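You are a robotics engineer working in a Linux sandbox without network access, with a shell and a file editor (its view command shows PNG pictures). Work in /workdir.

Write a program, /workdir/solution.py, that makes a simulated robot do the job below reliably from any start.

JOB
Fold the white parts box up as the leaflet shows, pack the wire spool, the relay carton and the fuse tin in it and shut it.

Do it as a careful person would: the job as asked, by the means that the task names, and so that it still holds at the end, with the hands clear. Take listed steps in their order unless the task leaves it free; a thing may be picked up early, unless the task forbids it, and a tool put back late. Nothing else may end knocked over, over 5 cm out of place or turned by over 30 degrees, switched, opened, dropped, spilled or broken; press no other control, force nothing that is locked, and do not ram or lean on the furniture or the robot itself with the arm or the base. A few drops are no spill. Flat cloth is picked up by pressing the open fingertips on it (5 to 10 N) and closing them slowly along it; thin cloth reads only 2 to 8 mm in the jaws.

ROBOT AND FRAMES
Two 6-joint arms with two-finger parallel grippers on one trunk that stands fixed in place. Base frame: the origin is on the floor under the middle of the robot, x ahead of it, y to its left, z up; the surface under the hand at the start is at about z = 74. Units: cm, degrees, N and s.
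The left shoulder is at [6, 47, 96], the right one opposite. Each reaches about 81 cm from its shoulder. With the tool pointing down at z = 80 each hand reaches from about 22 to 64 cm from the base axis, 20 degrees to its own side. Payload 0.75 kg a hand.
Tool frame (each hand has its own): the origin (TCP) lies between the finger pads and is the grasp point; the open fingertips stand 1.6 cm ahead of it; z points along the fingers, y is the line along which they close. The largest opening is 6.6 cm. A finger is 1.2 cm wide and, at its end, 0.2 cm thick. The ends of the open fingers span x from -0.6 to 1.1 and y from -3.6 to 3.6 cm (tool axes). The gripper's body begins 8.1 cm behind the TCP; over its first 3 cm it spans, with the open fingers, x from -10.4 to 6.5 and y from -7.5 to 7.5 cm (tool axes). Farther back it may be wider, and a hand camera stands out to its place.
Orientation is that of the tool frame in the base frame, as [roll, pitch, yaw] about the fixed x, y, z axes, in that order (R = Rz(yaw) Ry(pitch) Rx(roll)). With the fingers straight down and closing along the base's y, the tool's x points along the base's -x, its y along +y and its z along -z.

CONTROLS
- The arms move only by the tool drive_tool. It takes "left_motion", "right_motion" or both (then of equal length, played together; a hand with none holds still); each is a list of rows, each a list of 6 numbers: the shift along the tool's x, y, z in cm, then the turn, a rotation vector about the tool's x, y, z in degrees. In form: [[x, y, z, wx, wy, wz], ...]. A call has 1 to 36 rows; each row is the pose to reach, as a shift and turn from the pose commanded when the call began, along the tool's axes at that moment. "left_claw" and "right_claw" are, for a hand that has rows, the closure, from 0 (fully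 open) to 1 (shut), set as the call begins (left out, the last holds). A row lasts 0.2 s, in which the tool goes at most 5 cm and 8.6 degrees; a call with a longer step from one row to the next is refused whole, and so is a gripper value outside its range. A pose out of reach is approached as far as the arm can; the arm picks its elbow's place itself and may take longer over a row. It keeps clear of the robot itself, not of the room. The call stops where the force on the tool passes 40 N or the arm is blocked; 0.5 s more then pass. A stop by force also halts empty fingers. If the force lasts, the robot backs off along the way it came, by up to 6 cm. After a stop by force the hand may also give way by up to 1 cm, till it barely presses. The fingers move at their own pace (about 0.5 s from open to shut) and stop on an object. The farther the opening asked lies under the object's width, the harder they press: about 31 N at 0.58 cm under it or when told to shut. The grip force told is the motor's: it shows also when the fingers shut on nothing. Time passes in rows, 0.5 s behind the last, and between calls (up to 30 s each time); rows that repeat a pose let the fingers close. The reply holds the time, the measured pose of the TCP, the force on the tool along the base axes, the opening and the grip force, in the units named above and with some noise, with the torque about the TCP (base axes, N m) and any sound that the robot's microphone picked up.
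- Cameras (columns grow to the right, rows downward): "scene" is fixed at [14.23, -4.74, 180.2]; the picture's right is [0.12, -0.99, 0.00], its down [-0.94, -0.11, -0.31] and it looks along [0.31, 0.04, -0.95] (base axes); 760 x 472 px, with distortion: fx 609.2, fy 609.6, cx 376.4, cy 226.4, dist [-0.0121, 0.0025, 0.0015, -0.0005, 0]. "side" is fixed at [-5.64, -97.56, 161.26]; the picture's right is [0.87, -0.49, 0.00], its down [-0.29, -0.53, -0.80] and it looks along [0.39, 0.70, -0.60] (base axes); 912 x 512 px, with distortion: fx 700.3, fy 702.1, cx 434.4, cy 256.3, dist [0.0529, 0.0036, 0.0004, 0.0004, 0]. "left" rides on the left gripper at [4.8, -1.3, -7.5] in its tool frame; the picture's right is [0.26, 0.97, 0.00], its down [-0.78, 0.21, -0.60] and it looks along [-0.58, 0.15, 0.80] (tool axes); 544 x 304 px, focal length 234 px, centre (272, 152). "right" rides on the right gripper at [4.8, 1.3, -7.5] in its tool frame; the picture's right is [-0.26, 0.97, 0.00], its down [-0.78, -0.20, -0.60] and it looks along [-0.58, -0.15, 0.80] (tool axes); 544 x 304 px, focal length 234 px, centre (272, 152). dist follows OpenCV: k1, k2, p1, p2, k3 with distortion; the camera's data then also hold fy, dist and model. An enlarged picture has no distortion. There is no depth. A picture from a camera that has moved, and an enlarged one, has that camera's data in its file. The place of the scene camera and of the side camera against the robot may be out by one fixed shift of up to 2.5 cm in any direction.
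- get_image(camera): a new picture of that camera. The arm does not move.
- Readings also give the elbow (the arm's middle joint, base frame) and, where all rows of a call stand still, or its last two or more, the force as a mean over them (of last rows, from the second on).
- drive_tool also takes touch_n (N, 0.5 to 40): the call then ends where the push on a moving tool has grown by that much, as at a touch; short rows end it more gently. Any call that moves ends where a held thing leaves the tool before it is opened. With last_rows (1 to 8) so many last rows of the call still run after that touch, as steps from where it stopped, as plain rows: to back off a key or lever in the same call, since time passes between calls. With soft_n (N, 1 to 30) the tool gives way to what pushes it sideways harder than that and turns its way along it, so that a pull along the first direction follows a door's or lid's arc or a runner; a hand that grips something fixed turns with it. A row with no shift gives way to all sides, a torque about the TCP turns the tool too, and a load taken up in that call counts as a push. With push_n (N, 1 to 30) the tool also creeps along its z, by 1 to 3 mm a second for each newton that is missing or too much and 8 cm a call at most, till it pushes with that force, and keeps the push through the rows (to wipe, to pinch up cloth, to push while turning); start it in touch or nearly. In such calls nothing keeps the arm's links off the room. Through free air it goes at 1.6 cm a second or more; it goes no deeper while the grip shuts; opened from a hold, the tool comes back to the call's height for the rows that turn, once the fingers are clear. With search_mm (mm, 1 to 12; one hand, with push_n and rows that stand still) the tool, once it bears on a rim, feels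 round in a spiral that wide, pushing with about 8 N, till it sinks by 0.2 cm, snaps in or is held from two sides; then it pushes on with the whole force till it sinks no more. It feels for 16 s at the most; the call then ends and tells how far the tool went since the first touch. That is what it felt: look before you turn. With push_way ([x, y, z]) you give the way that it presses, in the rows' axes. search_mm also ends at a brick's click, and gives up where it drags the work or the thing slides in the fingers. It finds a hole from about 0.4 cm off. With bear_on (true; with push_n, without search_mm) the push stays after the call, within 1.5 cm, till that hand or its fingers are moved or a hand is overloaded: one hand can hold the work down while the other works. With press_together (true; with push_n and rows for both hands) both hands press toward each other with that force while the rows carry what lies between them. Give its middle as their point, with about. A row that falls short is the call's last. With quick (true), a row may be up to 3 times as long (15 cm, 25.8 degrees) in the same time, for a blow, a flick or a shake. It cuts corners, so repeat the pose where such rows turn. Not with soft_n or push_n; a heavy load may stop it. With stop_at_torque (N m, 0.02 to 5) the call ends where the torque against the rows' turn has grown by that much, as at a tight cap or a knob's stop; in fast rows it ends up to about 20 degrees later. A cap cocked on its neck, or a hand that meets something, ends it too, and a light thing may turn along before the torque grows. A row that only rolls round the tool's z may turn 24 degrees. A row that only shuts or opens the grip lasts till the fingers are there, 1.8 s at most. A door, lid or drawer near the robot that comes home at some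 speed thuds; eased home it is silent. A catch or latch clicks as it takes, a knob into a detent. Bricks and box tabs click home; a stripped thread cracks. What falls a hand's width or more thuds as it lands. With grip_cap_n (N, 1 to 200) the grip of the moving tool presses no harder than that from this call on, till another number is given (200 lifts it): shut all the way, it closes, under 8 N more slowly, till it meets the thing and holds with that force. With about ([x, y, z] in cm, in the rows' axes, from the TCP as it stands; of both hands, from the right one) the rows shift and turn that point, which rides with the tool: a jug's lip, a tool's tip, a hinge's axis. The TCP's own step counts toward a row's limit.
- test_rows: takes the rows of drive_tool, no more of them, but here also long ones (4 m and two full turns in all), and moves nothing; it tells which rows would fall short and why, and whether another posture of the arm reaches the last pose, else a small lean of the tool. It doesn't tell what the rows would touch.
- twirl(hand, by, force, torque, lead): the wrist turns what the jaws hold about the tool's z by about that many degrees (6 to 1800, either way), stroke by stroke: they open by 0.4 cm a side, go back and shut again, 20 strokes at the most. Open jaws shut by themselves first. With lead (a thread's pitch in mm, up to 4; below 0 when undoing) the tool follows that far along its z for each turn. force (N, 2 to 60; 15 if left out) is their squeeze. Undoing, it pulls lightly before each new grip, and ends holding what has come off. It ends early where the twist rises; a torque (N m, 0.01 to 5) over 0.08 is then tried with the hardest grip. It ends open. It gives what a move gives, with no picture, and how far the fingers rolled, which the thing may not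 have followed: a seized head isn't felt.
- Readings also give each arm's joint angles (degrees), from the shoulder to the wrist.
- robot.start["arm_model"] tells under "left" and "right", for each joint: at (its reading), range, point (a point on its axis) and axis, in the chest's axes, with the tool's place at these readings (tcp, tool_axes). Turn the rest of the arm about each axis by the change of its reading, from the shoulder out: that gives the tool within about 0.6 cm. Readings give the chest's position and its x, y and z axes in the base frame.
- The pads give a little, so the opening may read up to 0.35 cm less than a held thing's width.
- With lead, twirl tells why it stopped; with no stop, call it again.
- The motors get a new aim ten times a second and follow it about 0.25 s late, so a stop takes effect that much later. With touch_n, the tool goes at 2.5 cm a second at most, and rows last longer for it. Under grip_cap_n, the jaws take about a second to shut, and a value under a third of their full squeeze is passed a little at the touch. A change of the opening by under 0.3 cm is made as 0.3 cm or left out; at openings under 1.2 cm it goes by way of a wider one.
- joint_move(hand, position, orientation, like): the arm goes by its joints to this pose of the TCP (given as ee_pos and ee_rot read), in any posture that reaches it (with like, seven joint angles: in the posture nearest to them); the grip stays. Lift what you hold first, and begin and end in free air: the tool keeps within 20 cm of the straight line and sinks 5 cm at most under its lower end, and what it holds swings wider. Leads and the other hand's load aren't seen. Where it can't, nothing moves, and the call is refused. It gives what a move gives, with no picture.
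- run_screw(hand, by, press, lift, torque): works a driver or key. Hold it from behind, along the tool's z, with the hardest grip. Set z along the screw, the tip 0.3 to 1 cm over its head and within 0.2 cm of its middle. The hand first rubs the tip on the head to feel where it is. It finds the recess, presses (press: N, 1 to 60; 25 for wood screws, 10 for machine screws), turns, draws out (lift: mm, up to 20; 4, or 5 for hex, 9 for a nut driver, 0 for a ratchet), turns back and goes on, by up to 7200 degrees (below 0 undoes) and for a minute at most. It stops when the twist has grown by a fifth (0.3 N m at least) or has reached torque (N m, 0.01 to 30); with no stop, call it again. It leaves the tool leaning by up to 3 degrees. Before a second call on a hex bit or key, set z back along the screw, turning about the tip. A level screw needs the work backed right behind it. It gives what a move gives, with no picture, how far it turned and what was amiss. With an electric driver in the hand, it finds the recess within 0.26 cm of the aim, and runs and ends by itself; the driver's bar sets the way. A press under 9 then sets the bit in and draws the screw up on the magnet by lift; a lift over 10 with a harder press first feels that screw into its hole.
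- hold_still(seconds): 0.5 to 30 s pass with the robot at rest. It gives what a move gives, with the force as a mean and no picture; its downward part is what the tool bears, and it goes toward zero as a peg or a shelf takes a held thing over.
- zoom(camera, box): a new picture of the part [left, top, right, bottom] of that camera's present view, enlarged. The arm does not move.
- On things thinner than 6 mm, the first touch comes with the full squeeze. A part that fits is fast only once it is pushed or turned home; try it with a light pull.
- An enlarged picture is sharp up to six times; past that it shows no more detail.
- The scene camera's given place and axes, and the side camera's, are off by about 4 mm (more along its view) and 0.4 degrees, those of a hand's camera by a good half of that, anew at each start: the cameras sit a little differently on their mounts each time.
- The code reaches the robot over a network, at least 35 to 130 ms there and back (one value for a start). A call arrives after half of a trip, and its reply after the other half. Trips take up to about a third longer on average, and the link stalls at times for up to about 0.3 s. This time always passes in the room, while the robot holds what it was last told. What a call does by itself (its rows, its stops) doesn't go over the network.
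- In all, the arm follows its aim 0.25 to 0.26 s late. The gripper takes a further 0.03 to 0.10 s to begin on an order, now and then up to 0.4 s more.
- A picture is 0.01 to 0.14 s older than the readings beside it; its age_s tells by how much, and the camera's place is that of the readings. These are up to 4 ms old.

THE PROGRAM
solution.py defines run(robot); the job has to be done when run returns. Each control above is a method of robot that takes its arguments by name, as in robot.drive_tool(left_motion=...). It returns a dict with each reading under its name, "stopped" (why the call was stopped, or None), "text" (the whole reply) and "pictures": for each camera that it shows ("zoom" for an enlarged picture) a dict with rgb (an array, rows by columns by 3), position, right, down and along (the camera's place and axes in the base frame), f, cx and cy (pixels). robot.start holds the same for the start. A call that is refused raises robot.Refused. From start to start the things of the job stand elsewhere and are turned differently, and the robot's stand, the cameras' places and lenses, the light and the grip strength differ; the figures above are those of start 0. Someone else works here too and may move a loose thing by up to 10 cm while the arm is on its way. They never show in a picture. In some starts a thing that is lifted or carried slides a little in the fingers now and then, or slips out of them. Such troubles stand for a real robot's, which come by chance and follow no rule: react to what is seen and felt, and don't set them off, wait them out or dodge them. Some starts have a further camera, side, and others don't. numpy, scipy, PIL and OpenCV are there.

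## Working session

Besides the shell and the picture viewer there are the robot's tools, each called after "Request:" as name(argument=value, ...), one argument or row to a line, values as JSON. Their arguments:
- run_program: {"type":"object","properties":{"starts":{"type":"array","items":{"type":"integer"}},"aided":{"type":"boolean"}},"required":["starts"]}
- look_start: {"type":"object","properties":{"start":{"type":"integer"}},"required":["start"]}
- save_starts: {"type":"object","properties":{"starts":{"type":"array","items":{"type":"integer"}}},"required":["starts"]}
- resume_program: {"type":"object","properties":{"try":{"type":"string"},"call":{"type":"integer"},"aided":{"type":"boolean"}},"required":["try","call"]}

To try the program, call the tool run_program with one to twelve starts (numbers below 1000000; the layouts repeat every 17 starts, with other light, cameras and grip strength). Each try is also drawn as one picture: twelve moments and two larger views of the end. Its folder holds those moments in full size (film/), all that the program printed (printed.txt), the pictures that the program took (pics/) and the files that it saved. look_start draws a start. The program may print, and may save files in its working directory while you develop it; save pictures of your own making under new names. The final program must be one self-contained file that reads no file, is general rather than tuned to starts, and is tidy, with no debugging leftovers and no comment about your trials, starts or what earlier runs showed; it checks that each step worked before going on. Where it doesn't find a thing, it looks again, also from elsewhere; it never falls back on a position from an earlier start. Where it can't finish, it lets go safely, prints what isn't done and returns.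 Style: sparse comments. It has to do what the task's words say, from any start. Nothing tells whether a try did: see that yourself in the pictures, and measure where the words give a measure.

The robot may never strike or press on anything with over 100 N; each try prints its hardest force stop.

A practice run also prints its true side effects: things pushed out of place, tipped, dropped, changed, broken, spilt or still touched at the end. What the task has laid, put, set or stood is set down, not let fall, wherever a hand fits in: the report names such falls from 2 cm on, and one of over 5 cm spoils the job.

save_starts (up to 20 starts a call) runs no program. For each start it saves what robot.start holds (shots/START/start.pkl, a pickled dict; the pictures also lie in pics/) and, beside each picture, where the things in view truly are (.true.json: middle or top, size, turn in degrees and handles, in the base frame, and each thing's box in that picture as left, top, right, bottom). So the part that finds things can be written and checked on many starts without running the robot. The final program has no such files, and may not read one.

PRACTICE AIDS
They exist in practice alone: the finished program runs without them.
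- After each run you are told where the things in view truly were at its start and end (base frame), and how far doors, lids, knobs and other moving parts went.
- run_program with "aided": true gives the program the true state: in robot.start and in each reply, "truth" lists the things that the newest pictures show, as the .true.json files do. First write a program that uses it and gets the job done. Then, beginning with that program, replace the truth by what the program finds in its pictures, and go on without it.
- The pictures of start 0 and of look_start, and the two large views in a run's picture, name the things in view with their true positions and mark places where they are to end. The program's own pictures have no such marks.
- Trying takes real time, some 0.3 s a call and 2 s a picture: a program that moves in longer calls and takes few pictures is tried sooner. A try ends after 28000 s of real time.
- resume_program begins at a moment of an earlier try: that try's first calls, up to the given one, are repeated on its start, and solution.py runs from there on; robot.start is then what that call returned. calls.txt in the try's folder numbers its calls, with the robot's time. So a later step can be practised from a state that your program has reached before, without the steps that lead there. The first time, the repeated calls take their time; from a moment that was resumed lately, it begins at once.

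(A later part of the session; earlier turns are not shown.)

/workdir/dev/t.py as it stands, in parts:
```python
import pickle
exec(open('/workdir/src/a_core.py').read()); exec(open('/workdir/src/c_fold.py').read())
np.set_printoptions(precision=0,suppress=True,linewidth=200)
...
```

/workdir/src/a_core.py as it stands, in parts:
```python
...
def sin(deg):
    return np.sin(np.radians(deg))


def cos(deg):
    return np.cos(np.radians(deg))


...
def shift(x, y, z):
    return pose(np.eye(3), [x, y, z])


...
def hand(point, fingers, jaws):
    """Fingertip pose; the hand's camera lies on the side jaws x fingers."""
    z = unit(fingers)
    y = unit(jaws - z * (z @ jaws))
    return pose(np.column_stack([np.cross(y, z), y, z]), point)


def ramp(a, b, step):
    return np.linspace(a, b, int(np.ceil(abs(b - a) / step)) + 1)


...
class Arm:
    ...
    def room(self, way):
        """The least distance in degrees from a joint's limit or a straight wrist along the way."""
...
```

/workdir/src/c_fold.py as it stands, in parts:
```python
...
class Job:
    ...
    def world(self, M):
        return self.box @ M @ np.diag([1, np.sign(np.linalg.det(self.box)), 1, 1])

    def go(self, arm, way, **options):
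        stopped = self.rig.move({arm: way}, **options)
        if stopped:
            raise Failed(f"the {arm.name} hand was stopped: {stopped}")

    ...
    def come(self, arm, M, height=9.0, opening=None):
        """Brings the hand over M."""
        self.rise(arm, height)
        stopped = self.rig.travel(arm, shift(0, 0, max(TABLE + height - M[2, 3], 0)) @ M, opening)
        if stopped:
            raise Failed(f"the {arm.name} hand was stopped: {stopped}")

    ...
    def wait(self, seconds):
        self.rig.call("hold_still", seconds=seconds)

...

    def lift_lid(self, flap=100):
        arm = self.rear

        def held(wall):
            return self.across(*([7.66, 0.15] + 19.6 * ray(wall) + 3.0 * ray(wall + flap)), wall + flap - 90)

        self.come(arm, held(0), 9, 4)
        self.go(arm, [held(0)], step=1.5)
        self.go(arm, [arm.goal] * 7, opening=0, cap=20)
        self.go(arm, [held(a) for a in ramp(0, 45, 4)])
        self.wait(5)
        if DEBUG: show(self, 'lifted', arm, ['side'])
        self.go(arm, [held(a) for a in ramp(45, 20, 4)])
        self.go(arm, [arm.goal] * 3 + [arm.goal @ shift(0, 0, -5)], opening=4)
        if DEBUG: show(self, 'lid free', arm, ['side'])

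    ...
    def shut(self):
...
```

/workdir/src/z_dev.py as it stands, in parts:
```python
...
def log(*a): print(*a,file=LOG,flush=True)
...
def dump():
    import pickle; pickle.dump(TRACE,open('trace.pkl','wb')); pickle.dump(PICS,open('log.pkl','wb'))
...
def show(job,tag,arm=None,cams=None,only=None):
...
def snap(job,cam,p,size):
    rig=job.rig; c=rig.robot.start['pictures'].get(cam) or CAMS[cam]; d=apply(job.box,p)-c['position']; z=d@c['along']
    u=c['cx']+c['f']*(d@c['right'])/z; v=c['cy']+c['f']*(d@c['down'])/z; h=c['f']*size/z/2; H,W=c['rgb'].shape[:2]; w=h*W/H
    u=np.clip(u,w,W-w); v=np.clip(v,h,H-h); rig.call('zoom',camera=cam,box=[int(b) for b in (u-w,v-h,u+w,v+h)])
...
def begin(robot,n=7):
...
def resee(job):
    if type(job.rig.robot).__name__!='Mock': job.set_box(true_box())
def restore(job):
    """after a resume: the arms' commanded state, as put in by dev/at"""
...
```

```bash
cd /workdir; cat src/y_state.py src/z_dev.py dev/x8.py dev/x7.py dev/x3.py dev/mk dev/at dev/o
```

```text
STATE={'left': {'cmd': [[-0.009474395643127577, -0.9990337114349714, -0.0429171206357822, 35.66043233381899], [-0.8973565766402998, 0.027431385016805362, -0.4404528277539644, 6.587813351891191], [0.4412044992830432, 0.034338936100709094, -0.8967493670362273, 79.35338250222301], [0.0, 0.0, 0.0, 1.0]], 'joints': [45.778916069611924, 33.08280654485365, 97.22240420973003, 36.51898997390673, 34.59698407286756, 107.3799868349253], 'offset': [-0.14, 0.25000000000000006, 0.04, 0.48, -0.7, -1.91], 'goal': [[1.180515407063451e-16, -0.9999999999999994, 6.829398928834398e-17, 37.0], [-0.8660254037844374, -1.0854673197771079e-16, -0.49999999999999944, 4.5], [0.4999999999999995, 1.1855929631566054e-19, -0.8660254037844384, 79.925], [0.0, 0.0, 0.0, 1.0]], 'load': [0.0, 0.0, -18.0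, 0.0, 0.0, 0.0], 'aim': [45.65318835332822, 35.04479575035822, 98.21378581649664, 36.2638661264388, 34.44219062308157, 105.95966027666759], 'way': [0.9999999999999408, 1.0, 1.0, -1.0, 1.0, -0.9999999999998815], 'bias': [0.0, 0.0, 0.0, 0.0, 0.0, 0.0], 'force': [0.3, 1.0, 18.0], 'moment': None, 'opening': 3.04, 'read': [[-0.009220168765191487, -0.9999054681635655, -0.010200158064585352, 36.65], [-0.8804290763772169, 0.012953813180531688, -0.4740008862793874, 5.83], [0.4740882090471163, 0.00461014757735817, -0.8804652841434538, 80.9], [0.0, 0.0, 0.0, 1.0]]}, 'right': {'cmd': [[-0.9950547168318765, -0.06966289891899698, 0.07080389131141328, 40.10888661510404], [-0.0699155575819605, 0.99755231402247, -0.0010934333165459346, -29.9469687158233], [-0.0705544138848904, -0.006038319519178198, -0.9974896557753089, 88.95475872191174], [0.0, 0.0, 0.0, 1.0]], 'joints': [27.653003731065315, 11.952902341791386, 111.78851813637498, -2.3775655839133445, 55.05603268004043, 24.816049850793725], 'offset': [-0.87, 0.04000000000000001, -0.07, 2.24, 1.38, -1.31], 'goal': [[-0.9986295347545675, -0.052335956242943286, 2.8361402766170674e-17, 38.939238796680954], [-0.05233595624294373, 0.9986295347545688, 5.162372658124202e-16, -30.26231220575078], [5.5340305403903887e-17, -5.140454594470718e-16, -0.9999999999999974, 86.0], [0.0, 0.0, 0.0, 1.0]], 'load': [0.0, 0.0, 0.0, 0.0, 0.0, 0.0], 'aim': [26.936866354656686, 11.778008809807563, 111.78098379439302, 3.076023623996992e-14, 56.441007395799495, 23.936866354656747], 'way': [-1.0, -1.0, -1.0, -1.0, 1.0, -1.0], 'bias': [0.0111366601458993, -0.24732487807053724, -0.057475933197474696, -0.08921956663128262, -0.03137728088966296, 0.15307682924873592], 'force': [0.2, 0.0, -1.2], 'moment': None, 'opening': 5.03, 'read': [[-0.9967661696238251, -0.07246916376389509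, 0.03471920789432404, 39.45], [-0.07319793193439647, 0.9971128677373781, -0.020198805733738372, -30.24], [-0.03315517838852627, -0.02267486043845905, -0.9991929667737464, 87.5], [0.0, 0.0, 0.0, 1.0]]}, 'truebox': [[-0.9986295347545738, 0.05233595624294381, 0.0, 37.5], [-0.05233595624294381, -0.9986295347545738, 0.0, -2.8], [0.0, 0.0, 1.0, 74.0], [0.0, 0.0, 0.0, 1.0]]}


# ---------------------------------------------------------------- development only
np.set_printoptions(precision=2, suppress=True, linewidth=200)
OFF={7:{'left':[-0.14,0.55-0.3,0.04,0.48,-0.7,-1.91],'right':[-0.87,-0.23+0.27,-0.07,2.24,1.38,-1.31]}}
LOG=open('out.txt','w'); TRUTH={}; TRACE=[]; PICS=[]
def log(*a): print(*a,file=LOG,flush=True)
_call=Rig.call
def _logged(self,control,**k):
    r=_call(self,control,**k); self.n=getattr(self,'n',0)+1; self.time=r.get('time_s')
    for t in r.get('truth') or []: TRUTH[t['name'].replace('white parts box ','')]=dict(t,n=self.n)
    extra=[l for l in r['text'].split('\n') if l.strip() and not l.startswith(('left_','right_','chest ','time_s','left joints','right joints','stops so far'))]
    if extra and control in('drive_tool','hold_still'): log('  !!',self.n,extra)
    st={a.name:dict(cmd=a.command,joints=a.joints,offset=a.offset.copy(),goal=a.goal,load=a.load,aim=a.aim,way=a.way,bias=a.bias.copy(),force=a.force,moment=r.get(a.name+'_moment'),opening=a.opening,read=a.read) for a in self.arms}
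    st['box']=JOB[0].box if JOB else None
    TRACE.append((control,st))
    for name,p in (r.get('pictures') or {}).items(): PICS.append(dict(n=self.n,cam=k.get('camera',name),zoom=name=='zoom',pic=p,arms=st,truth=dict(TRUTH)))
    return r
Rig.call=_logged
def dump():
    import pickle; pickle.dump(TRACE,open('trace.pkl','wb')); pickle.dump(PICS,open('log.pkl','wb'))
SHORT={'right side':'Rs','left side':'Ls','right front ear':'Rfe','left front ear':'Lfe','right back ear':'Rbe','left back ear':'Lbe','front wall':'fw','wall top':'wt','inner wall':'iw','back wall':'bw','lid':'lid','lid flap':'flap','right lid wing':'Rw','left lid wing':'Lw'}
def true_box():
    t=TRUTH['white parts box']; return pose(rot(Z,t['yaw']),[*t['centre'][:2],TABLE])
def show(job,tag,arm=None,cams=None,only=None):
    rig=job.rig
    for c in cams if cams is not None else [arm.name if arm else 'scene']: rig.call('get_image',camera=c)
    t=TRUTH['white parts box']; s=f"{rig.n} {tag}: {t['centre'][0]},{t['centre'][1]},{t['yaw']}"+(f" tilt {t['tilt']}" if t['tilt'] else '')+' '
    s+=' '.join(f"{SHORT[k]}{'' if v['n']>rig.n-len(cams or [1]) else '?'}={v['now']:.0f}" for k,v in sorted(TRUTH.items()) if 'now' in v and abs(v['now'])>0.7 and (only is None or SHORT[k] in only))
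    if arm:
        I=np.linalg.inv(job.box); M=arm.tip()
        s+=f" | {apply(I,M[:3,3]).round(1)} err {I[:3,:3]@(M-arm.goal)[:3,3]} r {(I[:3,:3]@rotvec(M[:3,:3]@arm.goal[:3,:3].T)).round(0)} F {(I[:3,:3]@arm.force).round(0)} op {arm.opening}"
    log(s)
def snap(job,cam,p,size):
    rig=job.rig; c=rig.robot.start['pictures'].get(cam) or CAMS[cam]; d=apply(job.box,p)-c['position']; z=d@c['along']
    u=c['cx']+c['f']*(d@c['right'])/z; v=c['cy']+c['f']*(d@c['down'])/z; h=c['f']*size/z/2; H,W=c['rgb'].shape[:2]; w=h*W/H
    u=np.clip(u,w,W-w); v=np.clip(v,h,H-h); rig.call('zoom',camera=cam,box=[int(b) for b in (u-w,v-h,u+w,v+h)])
CAMS={}; JOB=[]
def begin(robot,n=7):
    for t in robot.start.get('truth') or []: TRUTH[t['name'].replace('white parts box ','')]=dict(t,n=0)
    rig=Rig(robot)
    for a in rig.arms: a.offset=np.array(OFF[n][a.name]); a.resume()
    job=Job(rig); JOB.append(job)
    if type(robot).__name__!='Mock':
        for c in ('scene','side'):
            if c not in (robot.start.get('pictures') or {}): CAMS[c]=rig.call('get_image',camera=c)['pictures'][c]
    robot.start.setdefault('pictures',{})
    job.set_box(true_box()); return job
def resee(job):
    if type(job.rig.robot).__name__!='Mock': job.set_box(true_box())
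def restore(job):
    """after a resume: the arms' commanded state, as put in by dev/at"""
    if type(job.rig.robot).__name__=='Mock':
        m=job.rig.robot
        for a in job.rig.arms: m.c[a.name]=np.array(STATE[a.name]['cmd']); m.q[a.name]=a.ik(m.c[a.name]@TIP,np.array(STATE[a.name]['joints']))
        job.rig.call('get_image',camera='scene'); job.set_box(np.array(STATE['truebox']))
    for a in job.rig.arms:
        s={k:np.array(v) for k,v in STATE[a.name].items()}
        a.command,a.goal,a.load,a.aim,a.way,a.offset=s['cmd'],s['goal'],s['load'],s['aim'],s['way'],s['offset']; a.bias=s.get('bias',np.zeros(6))
DEBUG=True
def ang(n,d): return TRUTH[n]['now'] if type(JOB[0].rig.robot).__name__!='Mock' else d
def run(robot):
    job=begin(robot); restore(job); rig=job.rig; F,L=job.front,job.rear
    try:
        job.lift_lid(); show(job,'now',L,['scene']); resee(job)
        job.shut(); snap(job,'side',[0,0,3],25); job.wait(20); show(job,'later',L,['side','scene'])
    except Failed as e: log('FAILED',e); print(e)
    finally: dump()
DEBUG=True
def ang(n,d): return TRUTH[n]['now'] if type(JOB[0].rig.robot).__name__!='Mock' else d
def run(robot):
    job=begin(robot); restore(job); rig=job.rig; F,L=job.front,job.rear
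    try:
        job.park(L)
        job.slide(pose(rot(Z,180),[37,-3,TABLE])); show(job,'slid',F,['scene']); resee(job)
        job.hold(F,0,-7.2,z=5.65,force=18); show(job,'held',F,['side'])
        job.fold_ear(L,-1,1); job.fold_ear(L,1,1); show(job,'ears',L,['scene']); resee(job)
        job.raise_panel(L,(0,27.26),Y,4.6,-1); resee(job)
        job.raise_back(); resee(job)
        for x in (-1,1): job.fold_wing(x,ang('back wall',52),ang('lid',0)); resee(job)
    except Failed as e: log('FAILED',e); print(e)
    finally: dump()
DEBUG=True
def run(robot):
    job=begin(robot); rig=job.rig; F,L=job.front,job.rear
    try:
        for a in rig.arms: rig.place(a,parked(a))
        job.drag(pose(rot(Z,180),[34,5,TABLE])); resee(job)
        job.hold(L,1.5,6.5)
        job.raise_panel(F,(-8.65,-5),-X,5.35,1,150,4); show(job,'far')
        job.let_go(L,3)
        job.drag(pose(rot(Z,180),[40.5,4,TABLE])); resee(job)
        job.hold(L,-1.5,6.5)
        job.raise_panel(F,(8.65,-5),X,5.35,-1,150,4); show(job,'near')
        job.hold(L,0,10); resee(job)
        job.fold_ear(F,1,-1); show(job,'ear')
        job.fold_ear(F,-1,-1); show(job,'ear'); snap(job,'scene',[0,-5,2],35)
    except Failed as e: log('FAILED',e); print(e)
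    finally: dump()
#!/bin/bash
# mk experiment.py [mock start]
cd /workdir; cat src/[a-c]_*.py src/y_state.py src/z_dev.py dev/$1 > solution.py; mkdir -p /tmp/mock; cd /tmp/mock; [ -n "$2" ] && python3 /workdir/dev/mock.py $2
#!/usr/bin/env python3
"""at RUN N: writes src/y_state.py with the arms' state after the program's N-th call of that run; prints the call to resume from"""
import sys,pickle,glob,numpy as np
d=glob.glob(f'/workdir/runs/{int(sys.argv[1]):03d}_*')[0]; T=pickle.load(open(d+'/trace.pkl','rb')); n=int(sys.argv[2]) if len(sys.argv)>2 else len(T)
st=T[n-1][1]; S={h:{k:np.asarray(v).tolist() for k,v in st[h].items()} for h in ('left','right')}
P=[p for p in pickle.load(open(d+'/log.pkl','rb')) if p['n']<=n and 'white parts box' in p['truth']]
t=P[-1]['truth']['white parts box']; a=np.radians(t['yaw']); S['truebox']=[[np.cos(a),-np.sin(a),0,t['centre'][0]],[np.sin(a),np.cos(a),0,t['centre'][1]],[0,0,1,74],[0,0,0,1]]
S['truebox']=np.array(S['truebox']).tolist()
open('/workdir/src/y_state.py','w').write('STATE='+repr(S)+'\n')
last=int(open(d+'/calls.txt').read().strip().split('\n')[-1].split()[0]); print(d.split('/')[-1],'call',last-len(T)+n)
#!/bin/bash
# o [names to drop]: the newest out.txt
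d=$(ls -d /workdir/runs/* | tail -1); s=""; for n in "$@"; do s="$s s/ $n?*=-*[0-9]*//;"; done
sed "$s" $d/out.txt | cut -c1-230; echo $d; date
```

```bash
cd /workdir; cat runs/048*/out.txt | cut -c1-260; ls runs/048*; ls runs/048*/pics; cat dev/mont.py; cat dev/mock.py; cat dev/flat.py
```

```text
8 lifted: 37.6,-2.9,-176.0 bw=44 fw=90 iw=99 Lbe?=88 Lw=87 Ls=89 lid=3 flap=98 Rbe=88 Rw=87 Rs=91 wt=80 | [ 0.  19.1 15.8] err [0.   0.07 0.06] r [ 0. -0.  0.] F [3. 3. 0.] op 0.2
11 lid free: 37.6,-2.9,-176.0 bw?=21 fw=90 iw=99 Lbe=88 Lw=87 Ls=89 flap=98 Rbe=87 Rw=87 Rs=91 wt=80 | [ 0.1 22.1 13.9] err [0.07 0.03 0.1 ] r [ 0. -0.  0.] F [-1. -0. -2.] op 4.02
12 now: 37.6,-2.9,-176.0 bw?=21 fw=90 iw=99 Lbe=88 Lw=87 Ls=89 flap=98 Rbe=87 Rw=87 Rs=91 wt=80 | [ 0.1 22.1 13.9] err [0.07 0.03 0.1 ] r [ 0. -0.  0.] F [-1. -0. -2.] op 4.02
16 up: 37.6,-2.9,-176.0 tilt 1 bw=90 fw=90 iw=99 Lbe=90 Lw=87 Ls=89 lid=8 flap=98 Rbe?=87 Rw=87 Rs=91 wt=80 | [-0.1  6.4 15.3] err [-0.11  0.09 -0.07] r [ 0. -0. -0.] F [2. 2. 1.] op 3.0
19 closing: 37.6,-2.9,-176.0 tilt 1 bw=90 fw=90 iw=99 Lbe=90 Lw=87 Ls=89 lid=37 flap=98 Rbe?=87 Rw=87 Rs=91 wt=80 | [-0.3  1.6 13.3] err [-0.31  0.29  0.07] r [-0. -0. -0.] F [2. 3. 1.] op 3.0
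22 closing: 37.8,-2.8,-176.0 tilt 6 bw=91 fw=91 iw=99 Lbe=98 Lw=87 Ls=89 lid=40 flap=98 Rbe?=87 Rw=85 Rs=91 wt=80 | [-0.7  0.1 13.6] err [-0.72  0.18  2.  ] r [-2.  0. -0.] F [13. 19. 21.] op 3.12
  !! 23 ['stopped in row 6 (right hand): the force on the tool passed its limit at 40 N (the readings are from after the stop); the commanded pose is now the measured one']
FAILED the right hand was stopped: stopped in row 6 (right hand): the force on the tool passed its limit at 40 N (the readings are from after the stop); the commanded pose is now the measured one
calls.txt
film
film.png
log.pkl
out.txt
pics
printed.txt
solution.py
trace.pkl
309_zoom.json
309_zoom.png
310_scene.json
310_scene.png
311_side.json
311_side.png
317_side.json
317_side.png
320_side.json
320_side.png
321_scene.json
321_scene.png
325_side.json
325_side.png
327_side.json
327_side.png
328_scene.json
328_scene.png
330_side.json
330_side.png
331_scene.json
331_scene.png
import cv2,numpy as np,sys,glob
def mont(ims,cols,w=None,out='/workdir/v/m.png',labels=None):
    ims=[cv2.imread(i) if isinstance(i,str) else i for i in ims]
    w=w or ims[0].shape[1]; h=int(w*0.622)
    o=[]
    for k,i in enumerate(ims):
        s=min(w/i.shape[1],h/i.shape[0]); j=cv2.resize(i,None,fx=s,fy=s,interpolation=cv2.INTER_AREA if s<1 else cv2.INTER_CUBIC); c=np.zeros((h,w,3),np.uint8); c[:j.shape[0],:j.shape[1]]=j[:h,:w]
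        if labels: cv2.putText(c,str(labels[k]),(4,16),0,0.5,(0,255,0),1)
        o.append(c)
    while len(o)%cols: o.append(o[0]*0)
    cv2.imwrite(out,np.vstack([np.hstack(o[r:r+cols]) for r in range(0,len(o),cols)]))
def gam(i,g): return (255*(i/255.)**g).astype(np.uint8)
if __name__=='__main__':
    run=glob.glob(f'/workdir/runs/{int(sys.argv[1]):03d}_*')[0]; cols=int(sys.argv[2]); w=int(sys.argv[3]); g=float(sys.argv[4])
    fs=sorted(glob.glob(run+'/pics/*.png'))
    if len(sys.argv)>5:
        sel=[]
        for a in sys.argv[5:]:
            if a.isdigit(): sel+=[f for f in fs if int(f.split('/')[-1].split('_')[0])==int(a)]
            elif '-' in a: lo,hi=map(int,a.split('-')); sel+=[f for f in fs if lo<=int(f.split('/')[-1].split('_')[0])<=hi]
            else: sel+=[f for f in fs if a in f.split('/')[-1] and not f.split('/')[-1].startswith('000')]
        fs=sel
    mont([gam(cv2.imread(f),g) for f in fs],cols,w,labels=[f.split('/')[-1][:-4] for f in fs])
"""kinematic stand-in for the robot: checks rows, limits, wrist flips"""
import sys,pickle,numpy as np,runpy
S=runpy.run_path('/workdir/solution.py'); globals().update({k:v for k,v in S.items() if not k.startswith('__')})
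class Mock:
    class Refused(Exception): pass
    mock=True
    def __init__(s,n):
        s.start=pickle.load(open(f'/workdir/shots/{n}/start.pkl','rb')); s.a={h:Arm(h,s.start) for h in ('left','right')}
        s.q={h:a.joints.copy() for h,a in s.a.items()}; s.c={h:a.read for h,a in s.a.items()}; s.op={h:6.6 for h in s.a}; s.n=0; s.t=0; s.hist=[]
        import json,glob
        s.start['truth']=[t for f in glob.glob(f'/workdir/shots/{n}/pics/*.true.json') for t in json.load(open(f))['things']]
    def reply(s):
        s.n+=1; r=dict(text='',stopped=None,time_s=round(s.t,1),pictures={})
        for h,a in s.a.items():
            q=s.q[h]+a.sag(s.q[h])[0]; M=a.fk(q)@UNTIP
            r.update({h+'_ee_pos':M[:3,3],h+'_ee_rot':Rotation.from_matrix(M[:3,:3]).as_euler('xyz',degrees=True),h+'_joint angles':np.insert(q,2,0),h+'_ft_force':[0,0,0],h+'_moment':[0,0,0],h+'_opening':s.op[h],h+'_gripper_force':0})
        return r
    def joint_move(s,hand,position,orientation,like):
        s.c[hand]=pose(Rotation.from_euler('xyz',orientation,degrees=True).as_matrix(),position); s.q[hand]=s.a[hand].ik(s.c[hand]@TIP,np.delete(like,2)); return s.reply()
    def drive_tool(s,**k):
        n=max(len(k.get(h+'_motion',[])) for h in s.a); C=dict(s.c); s.t+=0.2*n+0.8
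        for i in range(n):
            for h,a in s.a.items():
                if h+'_motion' not in k: continue
                r=k[h+'_motion'][i]; M=C[h]@pose(Rotation.from_rotvec(r[3:],degrees=True).as_matrix(),r[:3]); q=a.ik(M@TIP,s.q[h])
                if q is None: print('MOCK reach',s.n,h,M[:3,3]); continue
                if np.abs(q-s.q[h]).max()>22 or abs(q[4])<12 or q[2]<14.5: print('MOCK fast/singular',s.n,h,q.round(0))
                s.q[h]=q; s.c[h]=M
                if h+'_claw' in k: s.op[h]=6.6*(1-k[h+'_claw'])
            s.hist.append((s.n,{h:s.q[h].copy() for h in s.a}))
        return s.reply()
    def get_image(s,**k): return s.reply()
    zoom=hold_still=get_image
def body(a,q):
    M,p,_=a.chain(q+a.sag(q)[0]); P=[]
    for z,r in ((-3,1.3),(-5.5,2.8),(-13,3),(-17,3),(-21.5,4)): P.append([*apply(M,[0,0,z]),r])
    for y in (-6,-3,0,3,6): P.append([*apply(M,[-0.5,y,-10.2]),2.0])
    P.append([*apply(M,[5.3,-1.3*a.side,-9.6]),1.5])
    for x in (-5,-8.8): P.append([*apply(M,[x,0,-13.1]),2.6])
    for t in (0.25,0.5,0.75,1): P.append([*(p[3]+(p[2]-p[3])*t),3.5])
    return np.array(P)
if __name__=='__main__':
    m=Mock(int(sys.argv[1]))
    try: run(m)
    finally:
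        w={}
        for n,q in m.hist:
            A,B=[body(m.a[h],q[h]) for h in m.a]; AB=np.vstack([A,B])
            g=(np.linalg.norm(A[:,None,:3]-B[None,:,:3],axis=2)-A[:,None,3]-B[None,:,3]).min()
            for k,v in (('hands',g-1.5),('table',(AB[:,2]-AB[:,3]-74).min()),('platform',(np.hypot(np.maximum(AB[:,0]-16,0),np.maximum(AB[:,2]-83.3,0))-AB[:,3]).min()-1.5),('leaflet',(60-AB[:,0]-AB[:,3]+0.3*(AB[:,2]-74))[np.abs(AB[:,1])<28].min(initial=9))):
                if v<(-2 if k=='table' else 0): w.setdefault(k,{}); w[k][n]=min(w[k].get(n,0),round(float(v),1))
        print('calls',m.n,'time',round(m.t),w)
from lib0 import *
from scipy.optimize import least_squares
from scipy.ndimage import map_coordinates
HALF=[(0,-18.85),(2.9,-18.85),(3.05,-19.15),(6.25,-19.15),(6.4,-18.85),(8.1,-18.85),(8.4,-13.1),(8.82,-13.1),None,(9.0,-13.35),(12.8,-13.35),(13.8,-11.3),(13.8,-7.4),None,(14.0,-7.4),(14.0,7.4),None,(13.8,7.4),(13.8,11.3),(12.8,13.35),(9.0,13.35),None,(8.9,13.9),(10.0,14.5),(11.6,16.5),(12.7,18.7),(12.7,25.0),(8.3,26.7),None,(7.75,27.4),(6.6,31.85),(0,31.85)]
def samples(half=HALF,step=0.5):
    P=[];N=[];I=[]
    for s in (1,-1):
        for k,(a,b) in enumerate(zip(half,half[1:])):
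            if a is None or b is None: continue
            a=np.array(a,float);b=np.array(b,float);L=np.linalg.norm(b-a)
            if L<0.9: continue
            n=np.array([(b-a)[1],-(b-a)[0]])/L
            for t in np.arange(0.35,L-0.3,step):
                p=a+(b-a)*t/L; P.append([s*p[0],p[1],0]); N.append([s*n[0],n[1],0]); I.append((k,t/L))
    return np.array(P),np.array(N),np.array(I)
def cam_pose(p): return T(np.column_stack([p['right'],p['down'],p['along']]),p['position'])
def proj(p,C,P):
    d=(P-C[:3,3])@C[:3,:3]; z=np.maximum(d[:,2],0.5); x=d[:,0]/z; y=d[:,1]/z
    if 'dist' in p:
        k1,k2,p1,p2,k3=p['dist']; r=x*x+y*y; g=1+k1*r+k2*r*r
        x,y=x*g+2*p1*x*y+p2*(r+2*x*x),y*g+p1*(r+2*y*y)+2*p2*x*y
    return np.column_stack([p['cx']+p['f']*x-0.5,p['cy']+p.get('fy',p['f'])*y-0.5])
def find(p,C,P,N,rad):
    im=p['rgb'].astype('f4'); H,W=im.shape[:2]
    b=cv2.GaussianBlur(im[...,2],(0,0),0.7); mx=im.max(2)
    u=proj(p,C,P); tg=proj(p,C,P+np.cross([0,0,1],N)*0.1)-u; n=np.column_stack([tg[:,1],-tg[:,0]]); n/=np.linalg.norm(n,axis=1)[:,None]+1e-9
    n*=np.sign(((proj(p,C,P+N*0.1)-u)*n).sum(1))[:,None]
    s=np.arange(-rad-3,rad+3.1,0.5); xy=u[:,None]+n[:,None]*s[None,:,None]
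    v=map_coordinates(b,[xy[...,1],xy[...,0]],order=1,mode='nearest'); m=map_coordinates(mx,[xy[...,1],xy[...,0]],order=1,mode='nearest')
    g=v[:,:-2]-v[:,2:]; g[:,:5]=0; g[:,-5:]=0; k=g.argmax(1); r=np.arange(len(k))
    k=np.clip(k,5,g.shape[1]-6); a,bb,c=g[r,k-1],g[r,k],g[r,k+1]; off=s[k+1]+0.25*(a-c)/np.minimum(a-2*bb+c,-1e-6)
    out=m[r,np.minimum(k+12,len(s)-1)]; ins=v[r,k-4]
    ok=(bb>10)&(out>0.3*ins)&(ins>60)&(u[:,0]>4)&(u[:,0]<W-4)&(u[:,1]>4)&(u[:,1]<H-4)&(((P-C[:3,3])@C[:3,2])>2)&(np.abs(off)<rad)
    return u+n*off[:,None],n,ok
def upd(C,x): return C@T(cv2.Rodrigues(x[3:])[0],x[:3])
def fit(p,B,P,N,C=None,rads=(30,20,10,5,3,3)):
    C=cam_pose(p) if C is None else C; Pw=P@B[:3,:3].T+B[:3,3]; Nw=N@B[:3,:3].T; C0=C.copy()
    for rad in rads:
        q,n,ok=find(p,C,Pw,Nw,rad)
        f=lambda x:np.r_[((proj(p,upd(C,x),Pw[ok])-q[ok])*n[ok]).sum(1),(upd(C,x)[:3,3]-C0[:3,3])*(1 if rad>8 else .1)]
        r=least_squares(f,np.zeros(6),loss='cauchy',f_scale=rad/6); C=upd(C,r.x)
    return C,q,n,ok,r.fun[:-3]
```

View /workdir/start0/pics/000_scene.png

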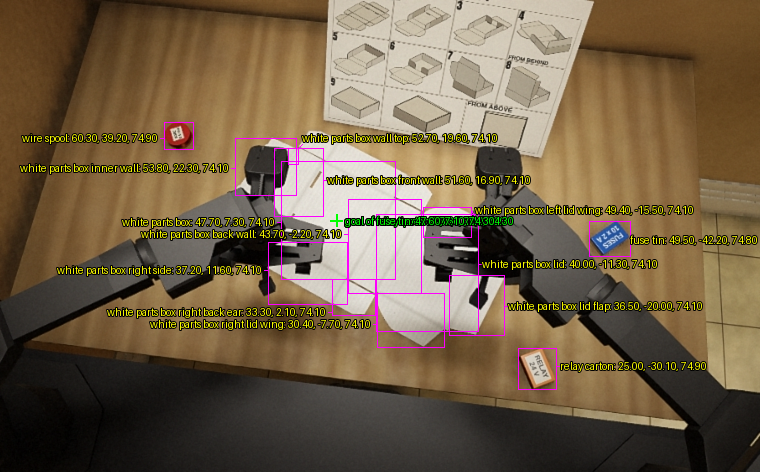

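```bash
cd /workdir; python3 dev/mont.py 48 2 760 1.0 325 327 330 331; cat runs/046*/out.txt | cut -c1-250; cat runs/045*/out.txt | cut -c1-250
```

```text
3 now: 37.5,-2.8,-177.0 bw=43 fw=90 iw=99 Lbe=88 Ls=89 lid=-2 flap=-4 Rbe=88 Rw=87 Rs=91 wt=80 | [ 8.6 23.3 21.3] err [-0.19  0.15 -0.14] r [-0. -0.  0.] F [ 0. -0. -2.] op 2.5
8 flap taken: 37.5,-2.8,-177.0 bw?=43 fw=90 iw=99 Lbe=88 Lw=87 Ls=89 lid=-2 flap=-4 Rbe=88 Rw=87 Rs=91 wt=80 | [ 0.3 24.8 14.7] err [ 0.32  0.02 -0.16] r [-0. -0. -0.] F [-1.  1.  1.] op 0.2
11 laid back: 37.5,-2.8,-177.0 bw=1 fw=90 iw=99 Lbe?=88 Lw=87 Ls=89 lid=-1 flap=99 Rbe=87 Rw=87 Rs=91 wt=80 | [ 0.1 26.8  3.2] err [0.12 0.11 0.08] r [-0. -0.  0.] F [2. 2. 1.] op 0.2
15 flap bent: 37.5,-2.8,-177.0 bw=1 fw=90 iw=99 Lbe=88 Lw=87 Ls=89 lid=-1 flap=167 Rbe?=87 Rw=87 Rs=91 wt=80 | [ 0.  22.9  1. ] err [ 0.01  0.11 -0.07] r [-0.  0. -0.] F [1. 2. 3.] op 2.42
18 flap free: 37.5,-2.8,-177.0 bw?=1 fw=90 iw=99 Lbe=88 Lw=87 Ls=89 lid=-1 flap=100 Rbe=87 Rw=87 Rs=91 wt=80 | [-0.1 27.6 11.9] err [-0.06  0.13 -0.11] r [ 0. -0.  0.] F [-0.  0. -1.] op 5.03
7 slid: 37.0,-2.7,-180.0 fw=90 iw=98 Lbe=-1 Ls=89 Rbe=-9 Rs=89 wt=81 | [-4.5 -7.3  8.7] err [0.02 0.01 0.22] r [ 0. -0.  0.] F [ 0. -1. -2.] op 3.04
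10 held: 37.0,-2.7,-180.0 fw=90 iw=98 Lbe=-1 Ls=89 Rbe=-9 Rs=89 wt=81 | [ 0.2 -7.7  5.4] err [ 0.2  -0.46 -0.48] r [-1.  0. -1.] F [-1. -0. 20.] op 3.04
14 ear taken: 37.0,-2.7,-180.0 fw=90 iw=98 Ls=89 Rbe=-9 Rfe=90 Rs=89 wt=81 | [-8.6 10.8  3.6] err [0.09 0.06 0.  ] r [ 0. -0. -0.] F [-2. -0. -0.] op 0.2
17 ear bent: 37.1,-2.7,-179.0 fw=90 iw=98 Lbe=148 Ls=89 Rbe=-9 Rfe?=90 Rs=89 wt=81 | [-6.8  4.3  3.6] err [ 0.07 -0.11 -0.03] r [ 0. -0.  1.] F [3. 3. 2.] op 0.2
24 ear taken: 37.2,-2.7,-179.0 fw=90 iw=98 Lbe=88 Ls=89 Rbe=-1 Rfe?=90 Rs=90 wt=81 | [ 8.6 10.5  3.7] err [-0.04 -0.25  0.07] r [-0. -0.  0.] F [2. 3. 3.] op 0.2
27 ear bent: 37.2,-2.6,-179.0 fw=90 iw=98 Lbe=88 Ls=89 Rbe=146 Rfe?=90 Rs=91 wt=81 | [6.8 4.8 3.6] err [-0.01  0.39  0.  ] r [ 1. -1. -0.] F [4. 7. 4.] op 0.2
30 ears: 37.2,-2.6,-179.0 fw=90 iw=98 Lbe=88 Ls=89 Rbe=87 Rfe?=90 Rs=91 wt=81 | [5.2 7.3 8.6] err [-0.09 -0.03 -0.04] r [-0.  0. -0.] F [ 0. -0. -1.] op 2.5
35 rolled lean 0: 37.2,-2.6,-179.0 fw=90 iw=98 Lbe=88 Ls=89 flap=5 Rbe=87 Rfe?=90 Rs=91 wt=81 | [ 0.1 28.6  1.3] err [ 0.11 -0.08 -0.24] r [-2. -1. -2.] F [ 4. 12. 25.] op 4.41
41 rolled lean 0: 37.2,-2.6,-179.0 fw=90 iw=98 Lbe?=88 Ls=89 flap=50 Rbe=87 Rfe?=90 Rs=91 wt=81 | [-0.  28.5  1.7] err [-0.03  0.14 -0.09] r [-2. -1. -2.] F [ 3. 10. 29.] op 4.72
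45 let go: 37.2,-2.6,-179.0 fw=90 iw=98 Lbe=88 Ls=89 flap=24 Rbe=87 Rfe?=90 Rs=91 wt=81 | [ 0.  29.5  0.5] err [ 0.    0.16 -0.07] r [0. 0. 0.] F [-2. -2. -2.] op 5.89
52 back up: 37.2,-2.6,-179.0 bw=90 fw=90 iw=98 Lbe?=88 Ls=89 lid=14 flap=26 Rbe=90 Rfe?=90 Rs=91 wt=81 | [-0.2  4.6 18.6] err [-0.17 -0.1   0.31] r [-1.  0. -1.] F [0. 2. 2.] op 3.0
55 back free: 37.2,-2.6,-179.0 bw?=42 fw=90 iw=99 Lbe=88 Ls=89 flap=25 Rbe=88 Rfe?=90 Rs=91 wt=80 | [ 0.1 29.6 12.2] err [ 0.13  0.06 -0.09] r [ 0. -0. -0.] F [2. 0. 2.] op 3.0
wing 65 1 26.38135947290752
61 wing taken: 37.2,-2.7,-179.0 bw=42 fw=90 iw=99 Lbe=88 Ls=89 flap=25 Rbe=88 Rfe?=90 Rs=91 wt=80 | [-11.3  19.6  10.9] err [ 0.03 -0.01 -0.23] r [ 0.  0. -0.] F [1. 0. 2.] op 0.2
65 wing bent: 37.3,-2.7,-178.0 tilt 1 bw=62 fw=90 iw=99 Lbe=88 Lw=147 Ls=89 lid=2 flap=-28 Rbe?=88 Rfe?=90 Rs=91 wt=80 | [-5.4 13.3 15.3] err [ 0.11  0.25 -0.22] r [ 0. -1. -1.] F [-1. -2. -1.] op 0.23
69 wing free: 37.3,-2.7,-178.0 bw=42 fw=90 iw=99 Lbe=88 Lw=88 Ls=89 lid=-2 flap=-6 Rbe=88 Rfe?=90 Rs=91 wt=80 | [-8.3 22.5 22. ] err [-0.14 -0.14  0.02] r [-0.  0.  0.] F [-1.  0. -1.] op 2.5
wing 55 -1 14.260197407825162
74 wing taken: 37.3,-2.8,-178.0 bw=42 fw=90 iw=99 Lbe=88 Lw?=88 Ls=89 lid=-2 flap=-6 Rbe=88 Rfe?=90 Rs=91 wt=80 | [11.2 19.9 10.8] err [-0.13 -0.05  0.05] r [ 0.  0. -0.] F [2. 3. 3.] op 0.2
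78 wing bent: 37.6,-2.8,-177.0 bw=59 fw=90 iw=99 Lbe?=88 Lw=87 Ls=89 lid=-7 flap=-20 Rbe=88 Rfe?=90 Rw=146 Rs=91 wt=80 | [ 5.9 16.3 14.3] err [0.33 0.29 0.16] r [ 0. -0.  2.] F [6. 6. 4.] op 0.23
82 wing free: 37.5,-2.8,-177.0 bw=43 fw=90 iw=99 Lbe=88 Lw?=87 Ls=89 lid=-2 flap=-4 Rbe=88 Rfe?=90 Rw=87 Rs=91 wt=80 | [ 8.  23.5 21.3] err [-0.23  0.13 -0.15] r [-0.  0.  0.] F [-0.  0. -2.] op 2.5
```

View /workdir/v/m.png

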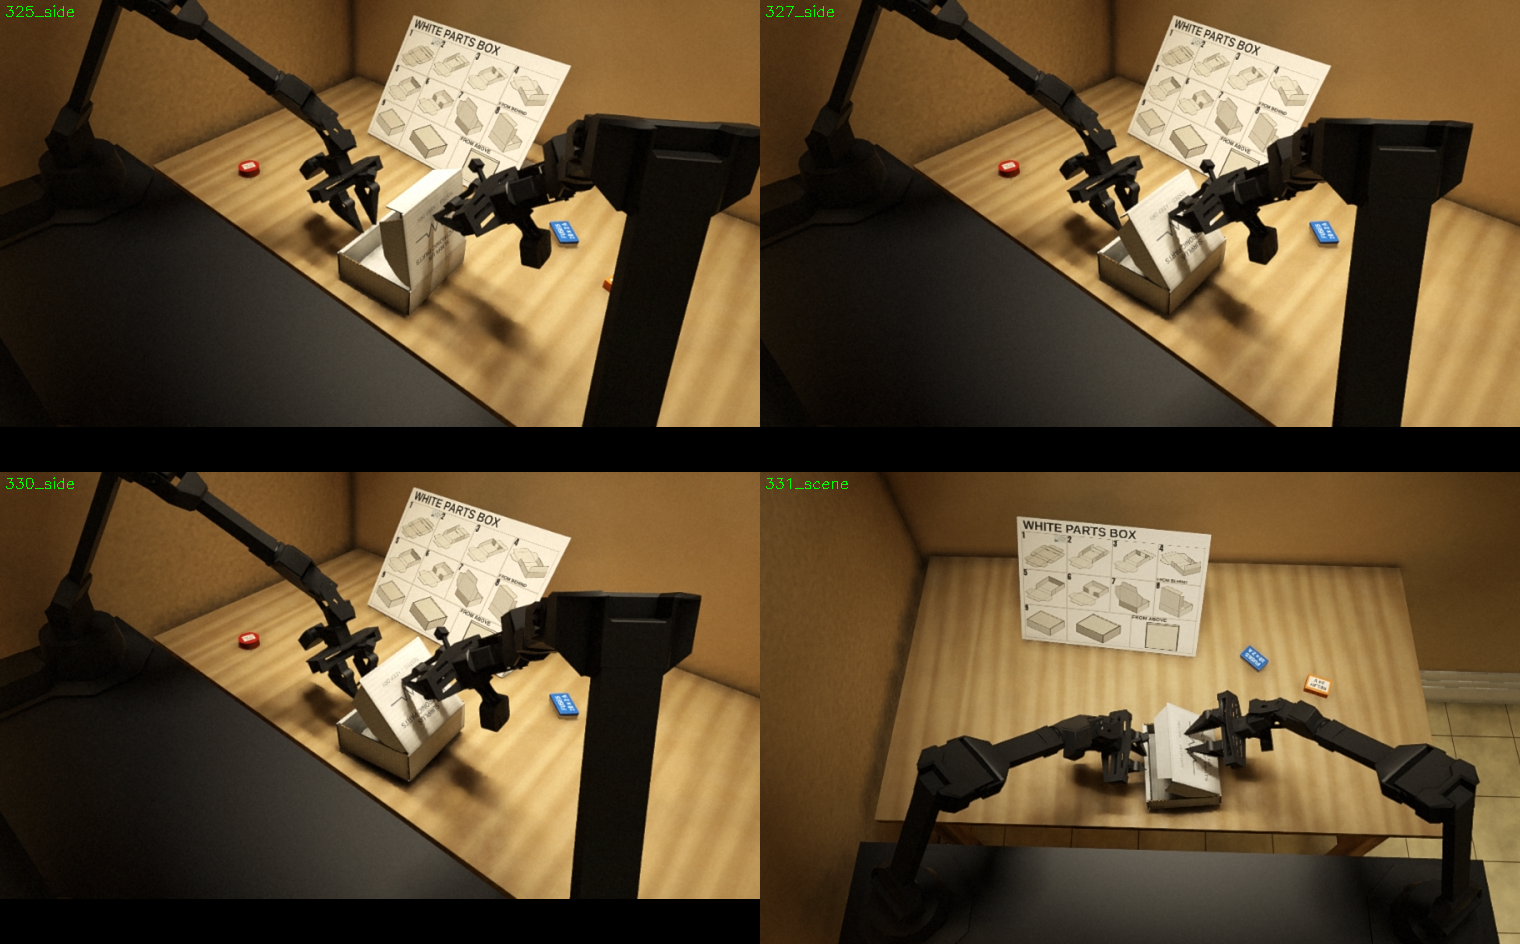

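```bash
cd /workdir; python3 - <<'E'
s=open('src/c_fold.py').read()
s=s.replace('''    def lift_lid(self, flap=100):''','''    def crease(self, arm, hinge, out, goal, start=95):
        """Pushes an upright panel over with one fingertip and holds it there."""
        hinge = np.array([*hinge, 0.15])

        def pushing(angle, facing=None):
            normal = out * sin(angle) - Z * cos(angle)
            point = hinge + 3.4 * (out * cos(angle) + Z * sin(angle)) + 0.15 * normal
            return self.world(hand(point - out * 1.2, -Z, out * (facing or way_round))), np.r_[self.box[:3, :3] @ normal * -3, 0, 0, 0]

        way_round = max((1, -1), key=lambda f: arm.room([pushing(a, f)[0] for a in (start, goal)]))
        self.come(arm, pushing(start)[0], 9, 5)
        self.go(arm, [pushing(start)[0]], step=1.5)
        self.go(arm, [pushing(start)[0]] * 2 + [pushing(a) for a in ramp(start, goal, 5)], opening=2.4)
        self.wait(10)
        if DEBUG: show(self, 'creased', arm, ['side'])
        way = [pushing(a)[0] for a in ramp(goal, start, 6)]
        self.go(arm, way + [shift(0, 0, 6) @ way[-1]], opening=5)

    def lift_lid(self, flap=100):''')
open('src/c_fold.py','w').write(s)
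E
cat > dev/x8.py <<'E'
DEBUG=True
def run(robot):
    job=begin(robot); restore(job); rig=job.rig; F,L=job.front,job.rear
    try:
        for x in (-1,1): job.crease(L,(8.21*x,21.5),X*x,160); resee(job)
        job.lift_lid(); show(job,'now',L,['scene']); resee(job)
        job.shut(); snap(job,'side',[0,0,3],25); job.wait(20); show(job,'later',L,['side','scene'])
    except Failed as e: log('FAILED',e); print(e)
    finally: dump()
E
dev/mk x8.py 7
```

```text
calls 53 time 74 {}
```

Request:
resume_program(
  try="046_start7",
  call=257,
  aided=true,
)

```text
start 7: the program ran to its end; ended at 725 s after 54 calls; force stops 0; side effects: parcel roll is still touched; parcel lid is still touched; picture: runs/049_start7/film.png
truly, at the start (base frame, cm): white parts box middle [46.0, -1.4, 74.1], turned 172.0 degrees; wire spool middle [38.2, 43.4, 74.9], turned 162.0 degrees; white parts box inside top [45.9, -1.6, 74.3], turned 172.0 degrees; relay carton middle [58.8, -34.5, 74.9], turned 71.0 degrees; fuse tin middle [65.6, -20.0, 74.8], turned 46.0 degrees; white parts box right front ear middle [36.2, 10.3, 74.1], turned to -0.0 degrees (shut 90.0, open 0.0); white parts box right lid wing middle [32.9, -20.2, 74.1], turned to 0.0 degrees (shut 90.0, open 0.0); white parts box lid middle [43.1, -21.4, 74.1], turned to 0.0 degrees (shut 90.0, open 0.0); white parts box right side middle [34.8, 0.2, 74.1], turned to -0.0 degrees (shut 90.0, open 0.0); white parts box lid flap middle [41.8, -30.6, 74.1], turned to 0.0 degrees (shut 90.0, open 0.0); white parts box wall top middle [47.9, 11.7, 74.1], turned to -0.0 degrees (shut 90.0, open 0.0); white parts box front wall middle [47.4, 8.8, 74.1], turned to -0.0 degrees (shut 90.0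, open 0.0); white parts box right back ear middle [33.3, -10.0, 74.1], turned to 0.0 degrees (shut 90.0, open 0.0); white parts box inner wall middle [48.3, 14.7, 74.1], turned to -0.0 degrees (shut 90.0, open 0.0); white parts box back wall middle [44.5, -11.7, 74.1], turned to -0.0 degrees (shut 90.0, open 0.0); white parts box left lid wing middle [53.2, -23.1, 74.1], turned to 0.0 degrees (shut 90.0, open 0.0)
truly, at the end (base frame, cm): white parts box middle [38.1, -2.5, 74.1], turned -175.0 degrees; wire spool middle [38.2, 43.4, 74.9], turned 162.0 degrees; relay carton middle [58.8, -34.5, 74.9], turned 71.0 degrees; fuse tin middle [65.6, -20.0, 74.8], turned 46.0 degrees; white parts box wall top middle [37.4, 4.7, 79.5], turned to 83.5 degrees (shut 90.0, open 0.0); white parts box lid middle [38.2, -3.9, 82.0], turned to 73.4 degrees (shut 90.0, open 0.0); white parts box lid flap middle [37.6, 3.1, 82.4], turned to 99.6 degrees (shut 90.0, open 0.0); white parts box front wall middle [37.4, 5.1, 76.8], turned to 90.5 degrees (shut 90.0, open 0.0); white parts box inner wall middle [37.5, 4.4, 76.9], turned to 95.6 degrees (shut 90.0, open 0.0); white parts box right lid wing middle [30.0, -3.6, 80.2], turned to 92.6 degrees (shut 90.0, open 0.0); white parts box left lid wing middle [46.1, -2.2, 80.2], turned to 95.2 degrees (shut 90.0, open 0.0); white parts box right side middle [29.5, -3.3, 76.8], turned to 90.7 degrees (shut 90.0, open 0.0); white parts box back wall middle [38.8, -10.4, 76.8], turned to 85.5 degrees (shut 90.0, open 0.0); white parts box left side middle [46.7, -1.8, 76.8], turned to 90.0 degrees (shut 90.0, open 0.0); white parts box right back ear middle [33.1, -10.4, 76.8], turned to 89.4 degrees (shut 90.0, open 0.0); parts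 box leaflet middle [77.4, 13.9, 87.3], turned -95.0 degrees
truly, parts that move: white parts box right front ear turns from 90 (shut) to 0 (open) degrees: -0 at the start, -0 to -0 on the way, -0 at the end; white parts box right lid wing turns from 90 (shut) to 0 (open) degrees: 0 at the start, 0 to 154.9 on the way, 92.6 at the end; white parts box lid turns from 90 (shut) to 0 (open) degrees: 0 at the start, -1 to 92.6 on the way, 73.4 at the end; white parts box right side turns from 90 (shut) to 0 (open) degrees: -0 at the start, -0 to 91.1 on the way, 90.7 at the end; white parts box lid flap turns from 90 (shut) to 0 (open) degrees: 0 at the start, 0 to 100.9 on the way, 99.6 at the end; white parts box wall top turns from 90 (shut) to 0 (open) degrees: -0 at the start, -0 to 83.6 on the way, 83.5 at the end; white parts box front wall turns from 90 (shut) to 0 (open) degrees: -0 at the start, -0 to 90.5 on the way, 90.5 at the end; white parts box right back ear turns from 90 (shut) to 0 (open) degrees: 0 at the start, 0 to 91.6 on the way, 89.4 at the end
```

```bash
cd /workdir; dev/o
```

```text
7 creased: 37.4,-2.9,-178.0 fw=90 iw=99 Lbe=88 Lw=160 Ls=89 flap=100 Rbe?=87 Rw=87 Rs=91 wt=80 | [-3.5 21.6  1.3] err [ 0.33  0.14 -0.15] r [ 0. -0. -0.] F [-1.  0.  3.] op 2.38
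13 creased: 37.7,-2.9,-176.0 fw=90 iw=99 Lbe?=88 Lw=95 Ls=89 flap=100 Rbe=87 Rw=155 Rs=91 wt=80 | [ 3.7 21.5  1.4] err [-0.15  0.05 -0.03] r [ 0.  0. -0.] F [4. 3. 3.] op 2.42
20 lifted: 37.7,-2.9,-175.0 bw=44 fw=90 iw=99 Lbe?=88 Lw=95 Ls=89 lid=4 flap=97 Rbe=88 Rw=93 Rs=91 wt=80 | [-0.  19.2 15.7] err [-0.01  0.1  -0.01] r [ 0. -0. -0.] F [3. 5. 2.] op 0.2
23 lid free: 37.7,-2.9,-175.0 bw?=21 fw=90 iw=99 Lbe=88 Lw=95 Ls=89 flap=97 Rbe=87 Rw=93 Rs=91 wt=80 | [ 0.1 22.  13.7] err [ 0.1  -0.04 -0.03] r [-0. -0.  0.] F [ 0.  0. -1.] op 4.02
24 now: 37.7,-2.9,-175.0 bw?=21 fw=90 iw=99 Lbe=88 Lw=95 Ls=89 flap=97 Rbe=87 Rw=93 Rs=91 wt=80 | [ 0.1 22.  13.7] err [ 0.1  -0.04 -0.03] r [-0. -0.  0.] F [ 0.  0. -1.] op 4.02
28 up: 37.7,-3.0,-175.0 tilt 1 bw=90 fw=90 iw=99 Lbe=90 Lw=95 Ls=89 lid=9 flap=97 Rbe?=87 Rw=93 Rs=91 wt=80 | [-0.2  6.5 15.4] err [-0.19  0.14  0.07] r [ 0. -0. -1.] F [2. 3. 0.] op 3.0
31 closing: 37.7,-3.0,-175.0 tilt 1 bw=90 fw=90 iw=99 Lbe=90 Lw=95 Ls=89 lid=37 flap=97 Rbe?=87 Rw=93 Rs=91 wt=80 | [-0.3  1.7 13.3] err [-0.32  0.33  0.05] r [-0.  0. -1.] F [3. 3. 1.] op 3.0
34 closing: 37.7,-3.0,-175.0 tilt 1 bw=90 fw=90 iw=99 Lbe=90 Lw=95 Ls=89 lid=51 flap=97 Rbe?=87 Rw=93 Rs=91 wt=80 | [-0.3  0.2 11.6] err [-0.32  0.29 -0.01] r [-0.  0. -1.] F [2. 4. 1.] op 3.0
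37 closing: 37.7,-3.0,-175.0 bw=90 fw=90 iw=99 Lbe=90 Lw=95 Ls=89 lid=60 flap=97 Rbe=90 Rw=93 Rs?=91 wt=80 | [-0.4 -0.6 10.3] err [-0.35  0.21  0.17] r [-0.  0. -1.] F [2. 2. 2.] op 3.0
40 closing: 37.7,-3.0,-175.0 bw=90 fw=90 iw=99 Lbe=90 Lw=95 Ls=89 lid=71 flap=98 Rbe?=90 Rw=93 Rs=91 wt=80 | [-0.5 -1.5  8.7] err [-0.46  0.2   0.52] r [-1.  0. -1.] F [5. 8. 7.] op 3.04
43 closing: 38.1,-2.5,-175.0 bw=91 fw=90 iw=97 Lbe=110 Lw=95 Ls=89 lid=71 flap=100 Rbe?=90 Rw=93 Rs=91 wt=83 | [-1.2 -2.2  8.7] err [-1.16  0.11  2.69] r [-2.  1. -1.] F [12. 20. 26.] op 3.16
46 pressed: 38.1,-2.5,-175.0 bw=90 fw=90 iw=96 Lbe?=110 Lw=95 Ls=90 lid=92 flap=100 Rbe=91 Rw=93 Rs=91 wt=84 | [ 0.3 -2.1  5.3] err [ 0.27  0.23 -0.74] r [1. 0. 1.] F [-1. -0.  5.] op 3.0
50 let go: 38.1,-2.5,-175.0 bw=86 fw=90 iw=96 Lbe?=110 Lw=95 Ls=90 lid=74 flap=100 Rbe=89 Rw=93 Rs=91 wt=84 | [ 0.2 -2.2  9.3] err [-0.14 -0.07  0.04] r [-0.  0. -0.] F [-3. -2. -1.] op 3.0
54 later: 38.1,-2.5,-175.0 bw=86 fw=90 iw=96 Lbe=89 Lw=95 Ls=90 lid=73 flap=100 Rbe=89 Rw=93 Rs=91 wt=84 | [ 0.3 -2.1  9.5] err [-0.03 -0.    0.22] r [-0.  0. -0.] F [ 0. -1. -1.] op 3.0
/workdir/runs/049_start7
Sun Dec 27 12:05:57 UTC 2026
```

```bash
cd /workdir; ls runs/049*/pics | grep png | tr '\n' ' '; python3 dev/mont.py 49 2 760 0.8 zoom
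```

```text
309_zoom.png 310_scene.png 311_side.png 316_side.png 323_side.png 331_side.png 334_side.png 335_scene.png 339_side.png 341_side.png 342_scene.png 344_side.png 345_scene.png 347_side.png 348_scene.png 350_side.png 351_scene.png 353_side.png 354_scene.png 356_side.png 357_scene.png 360_side.png 361_scene.png 362_zoom.png 364_side.png 365_scene.png 
```

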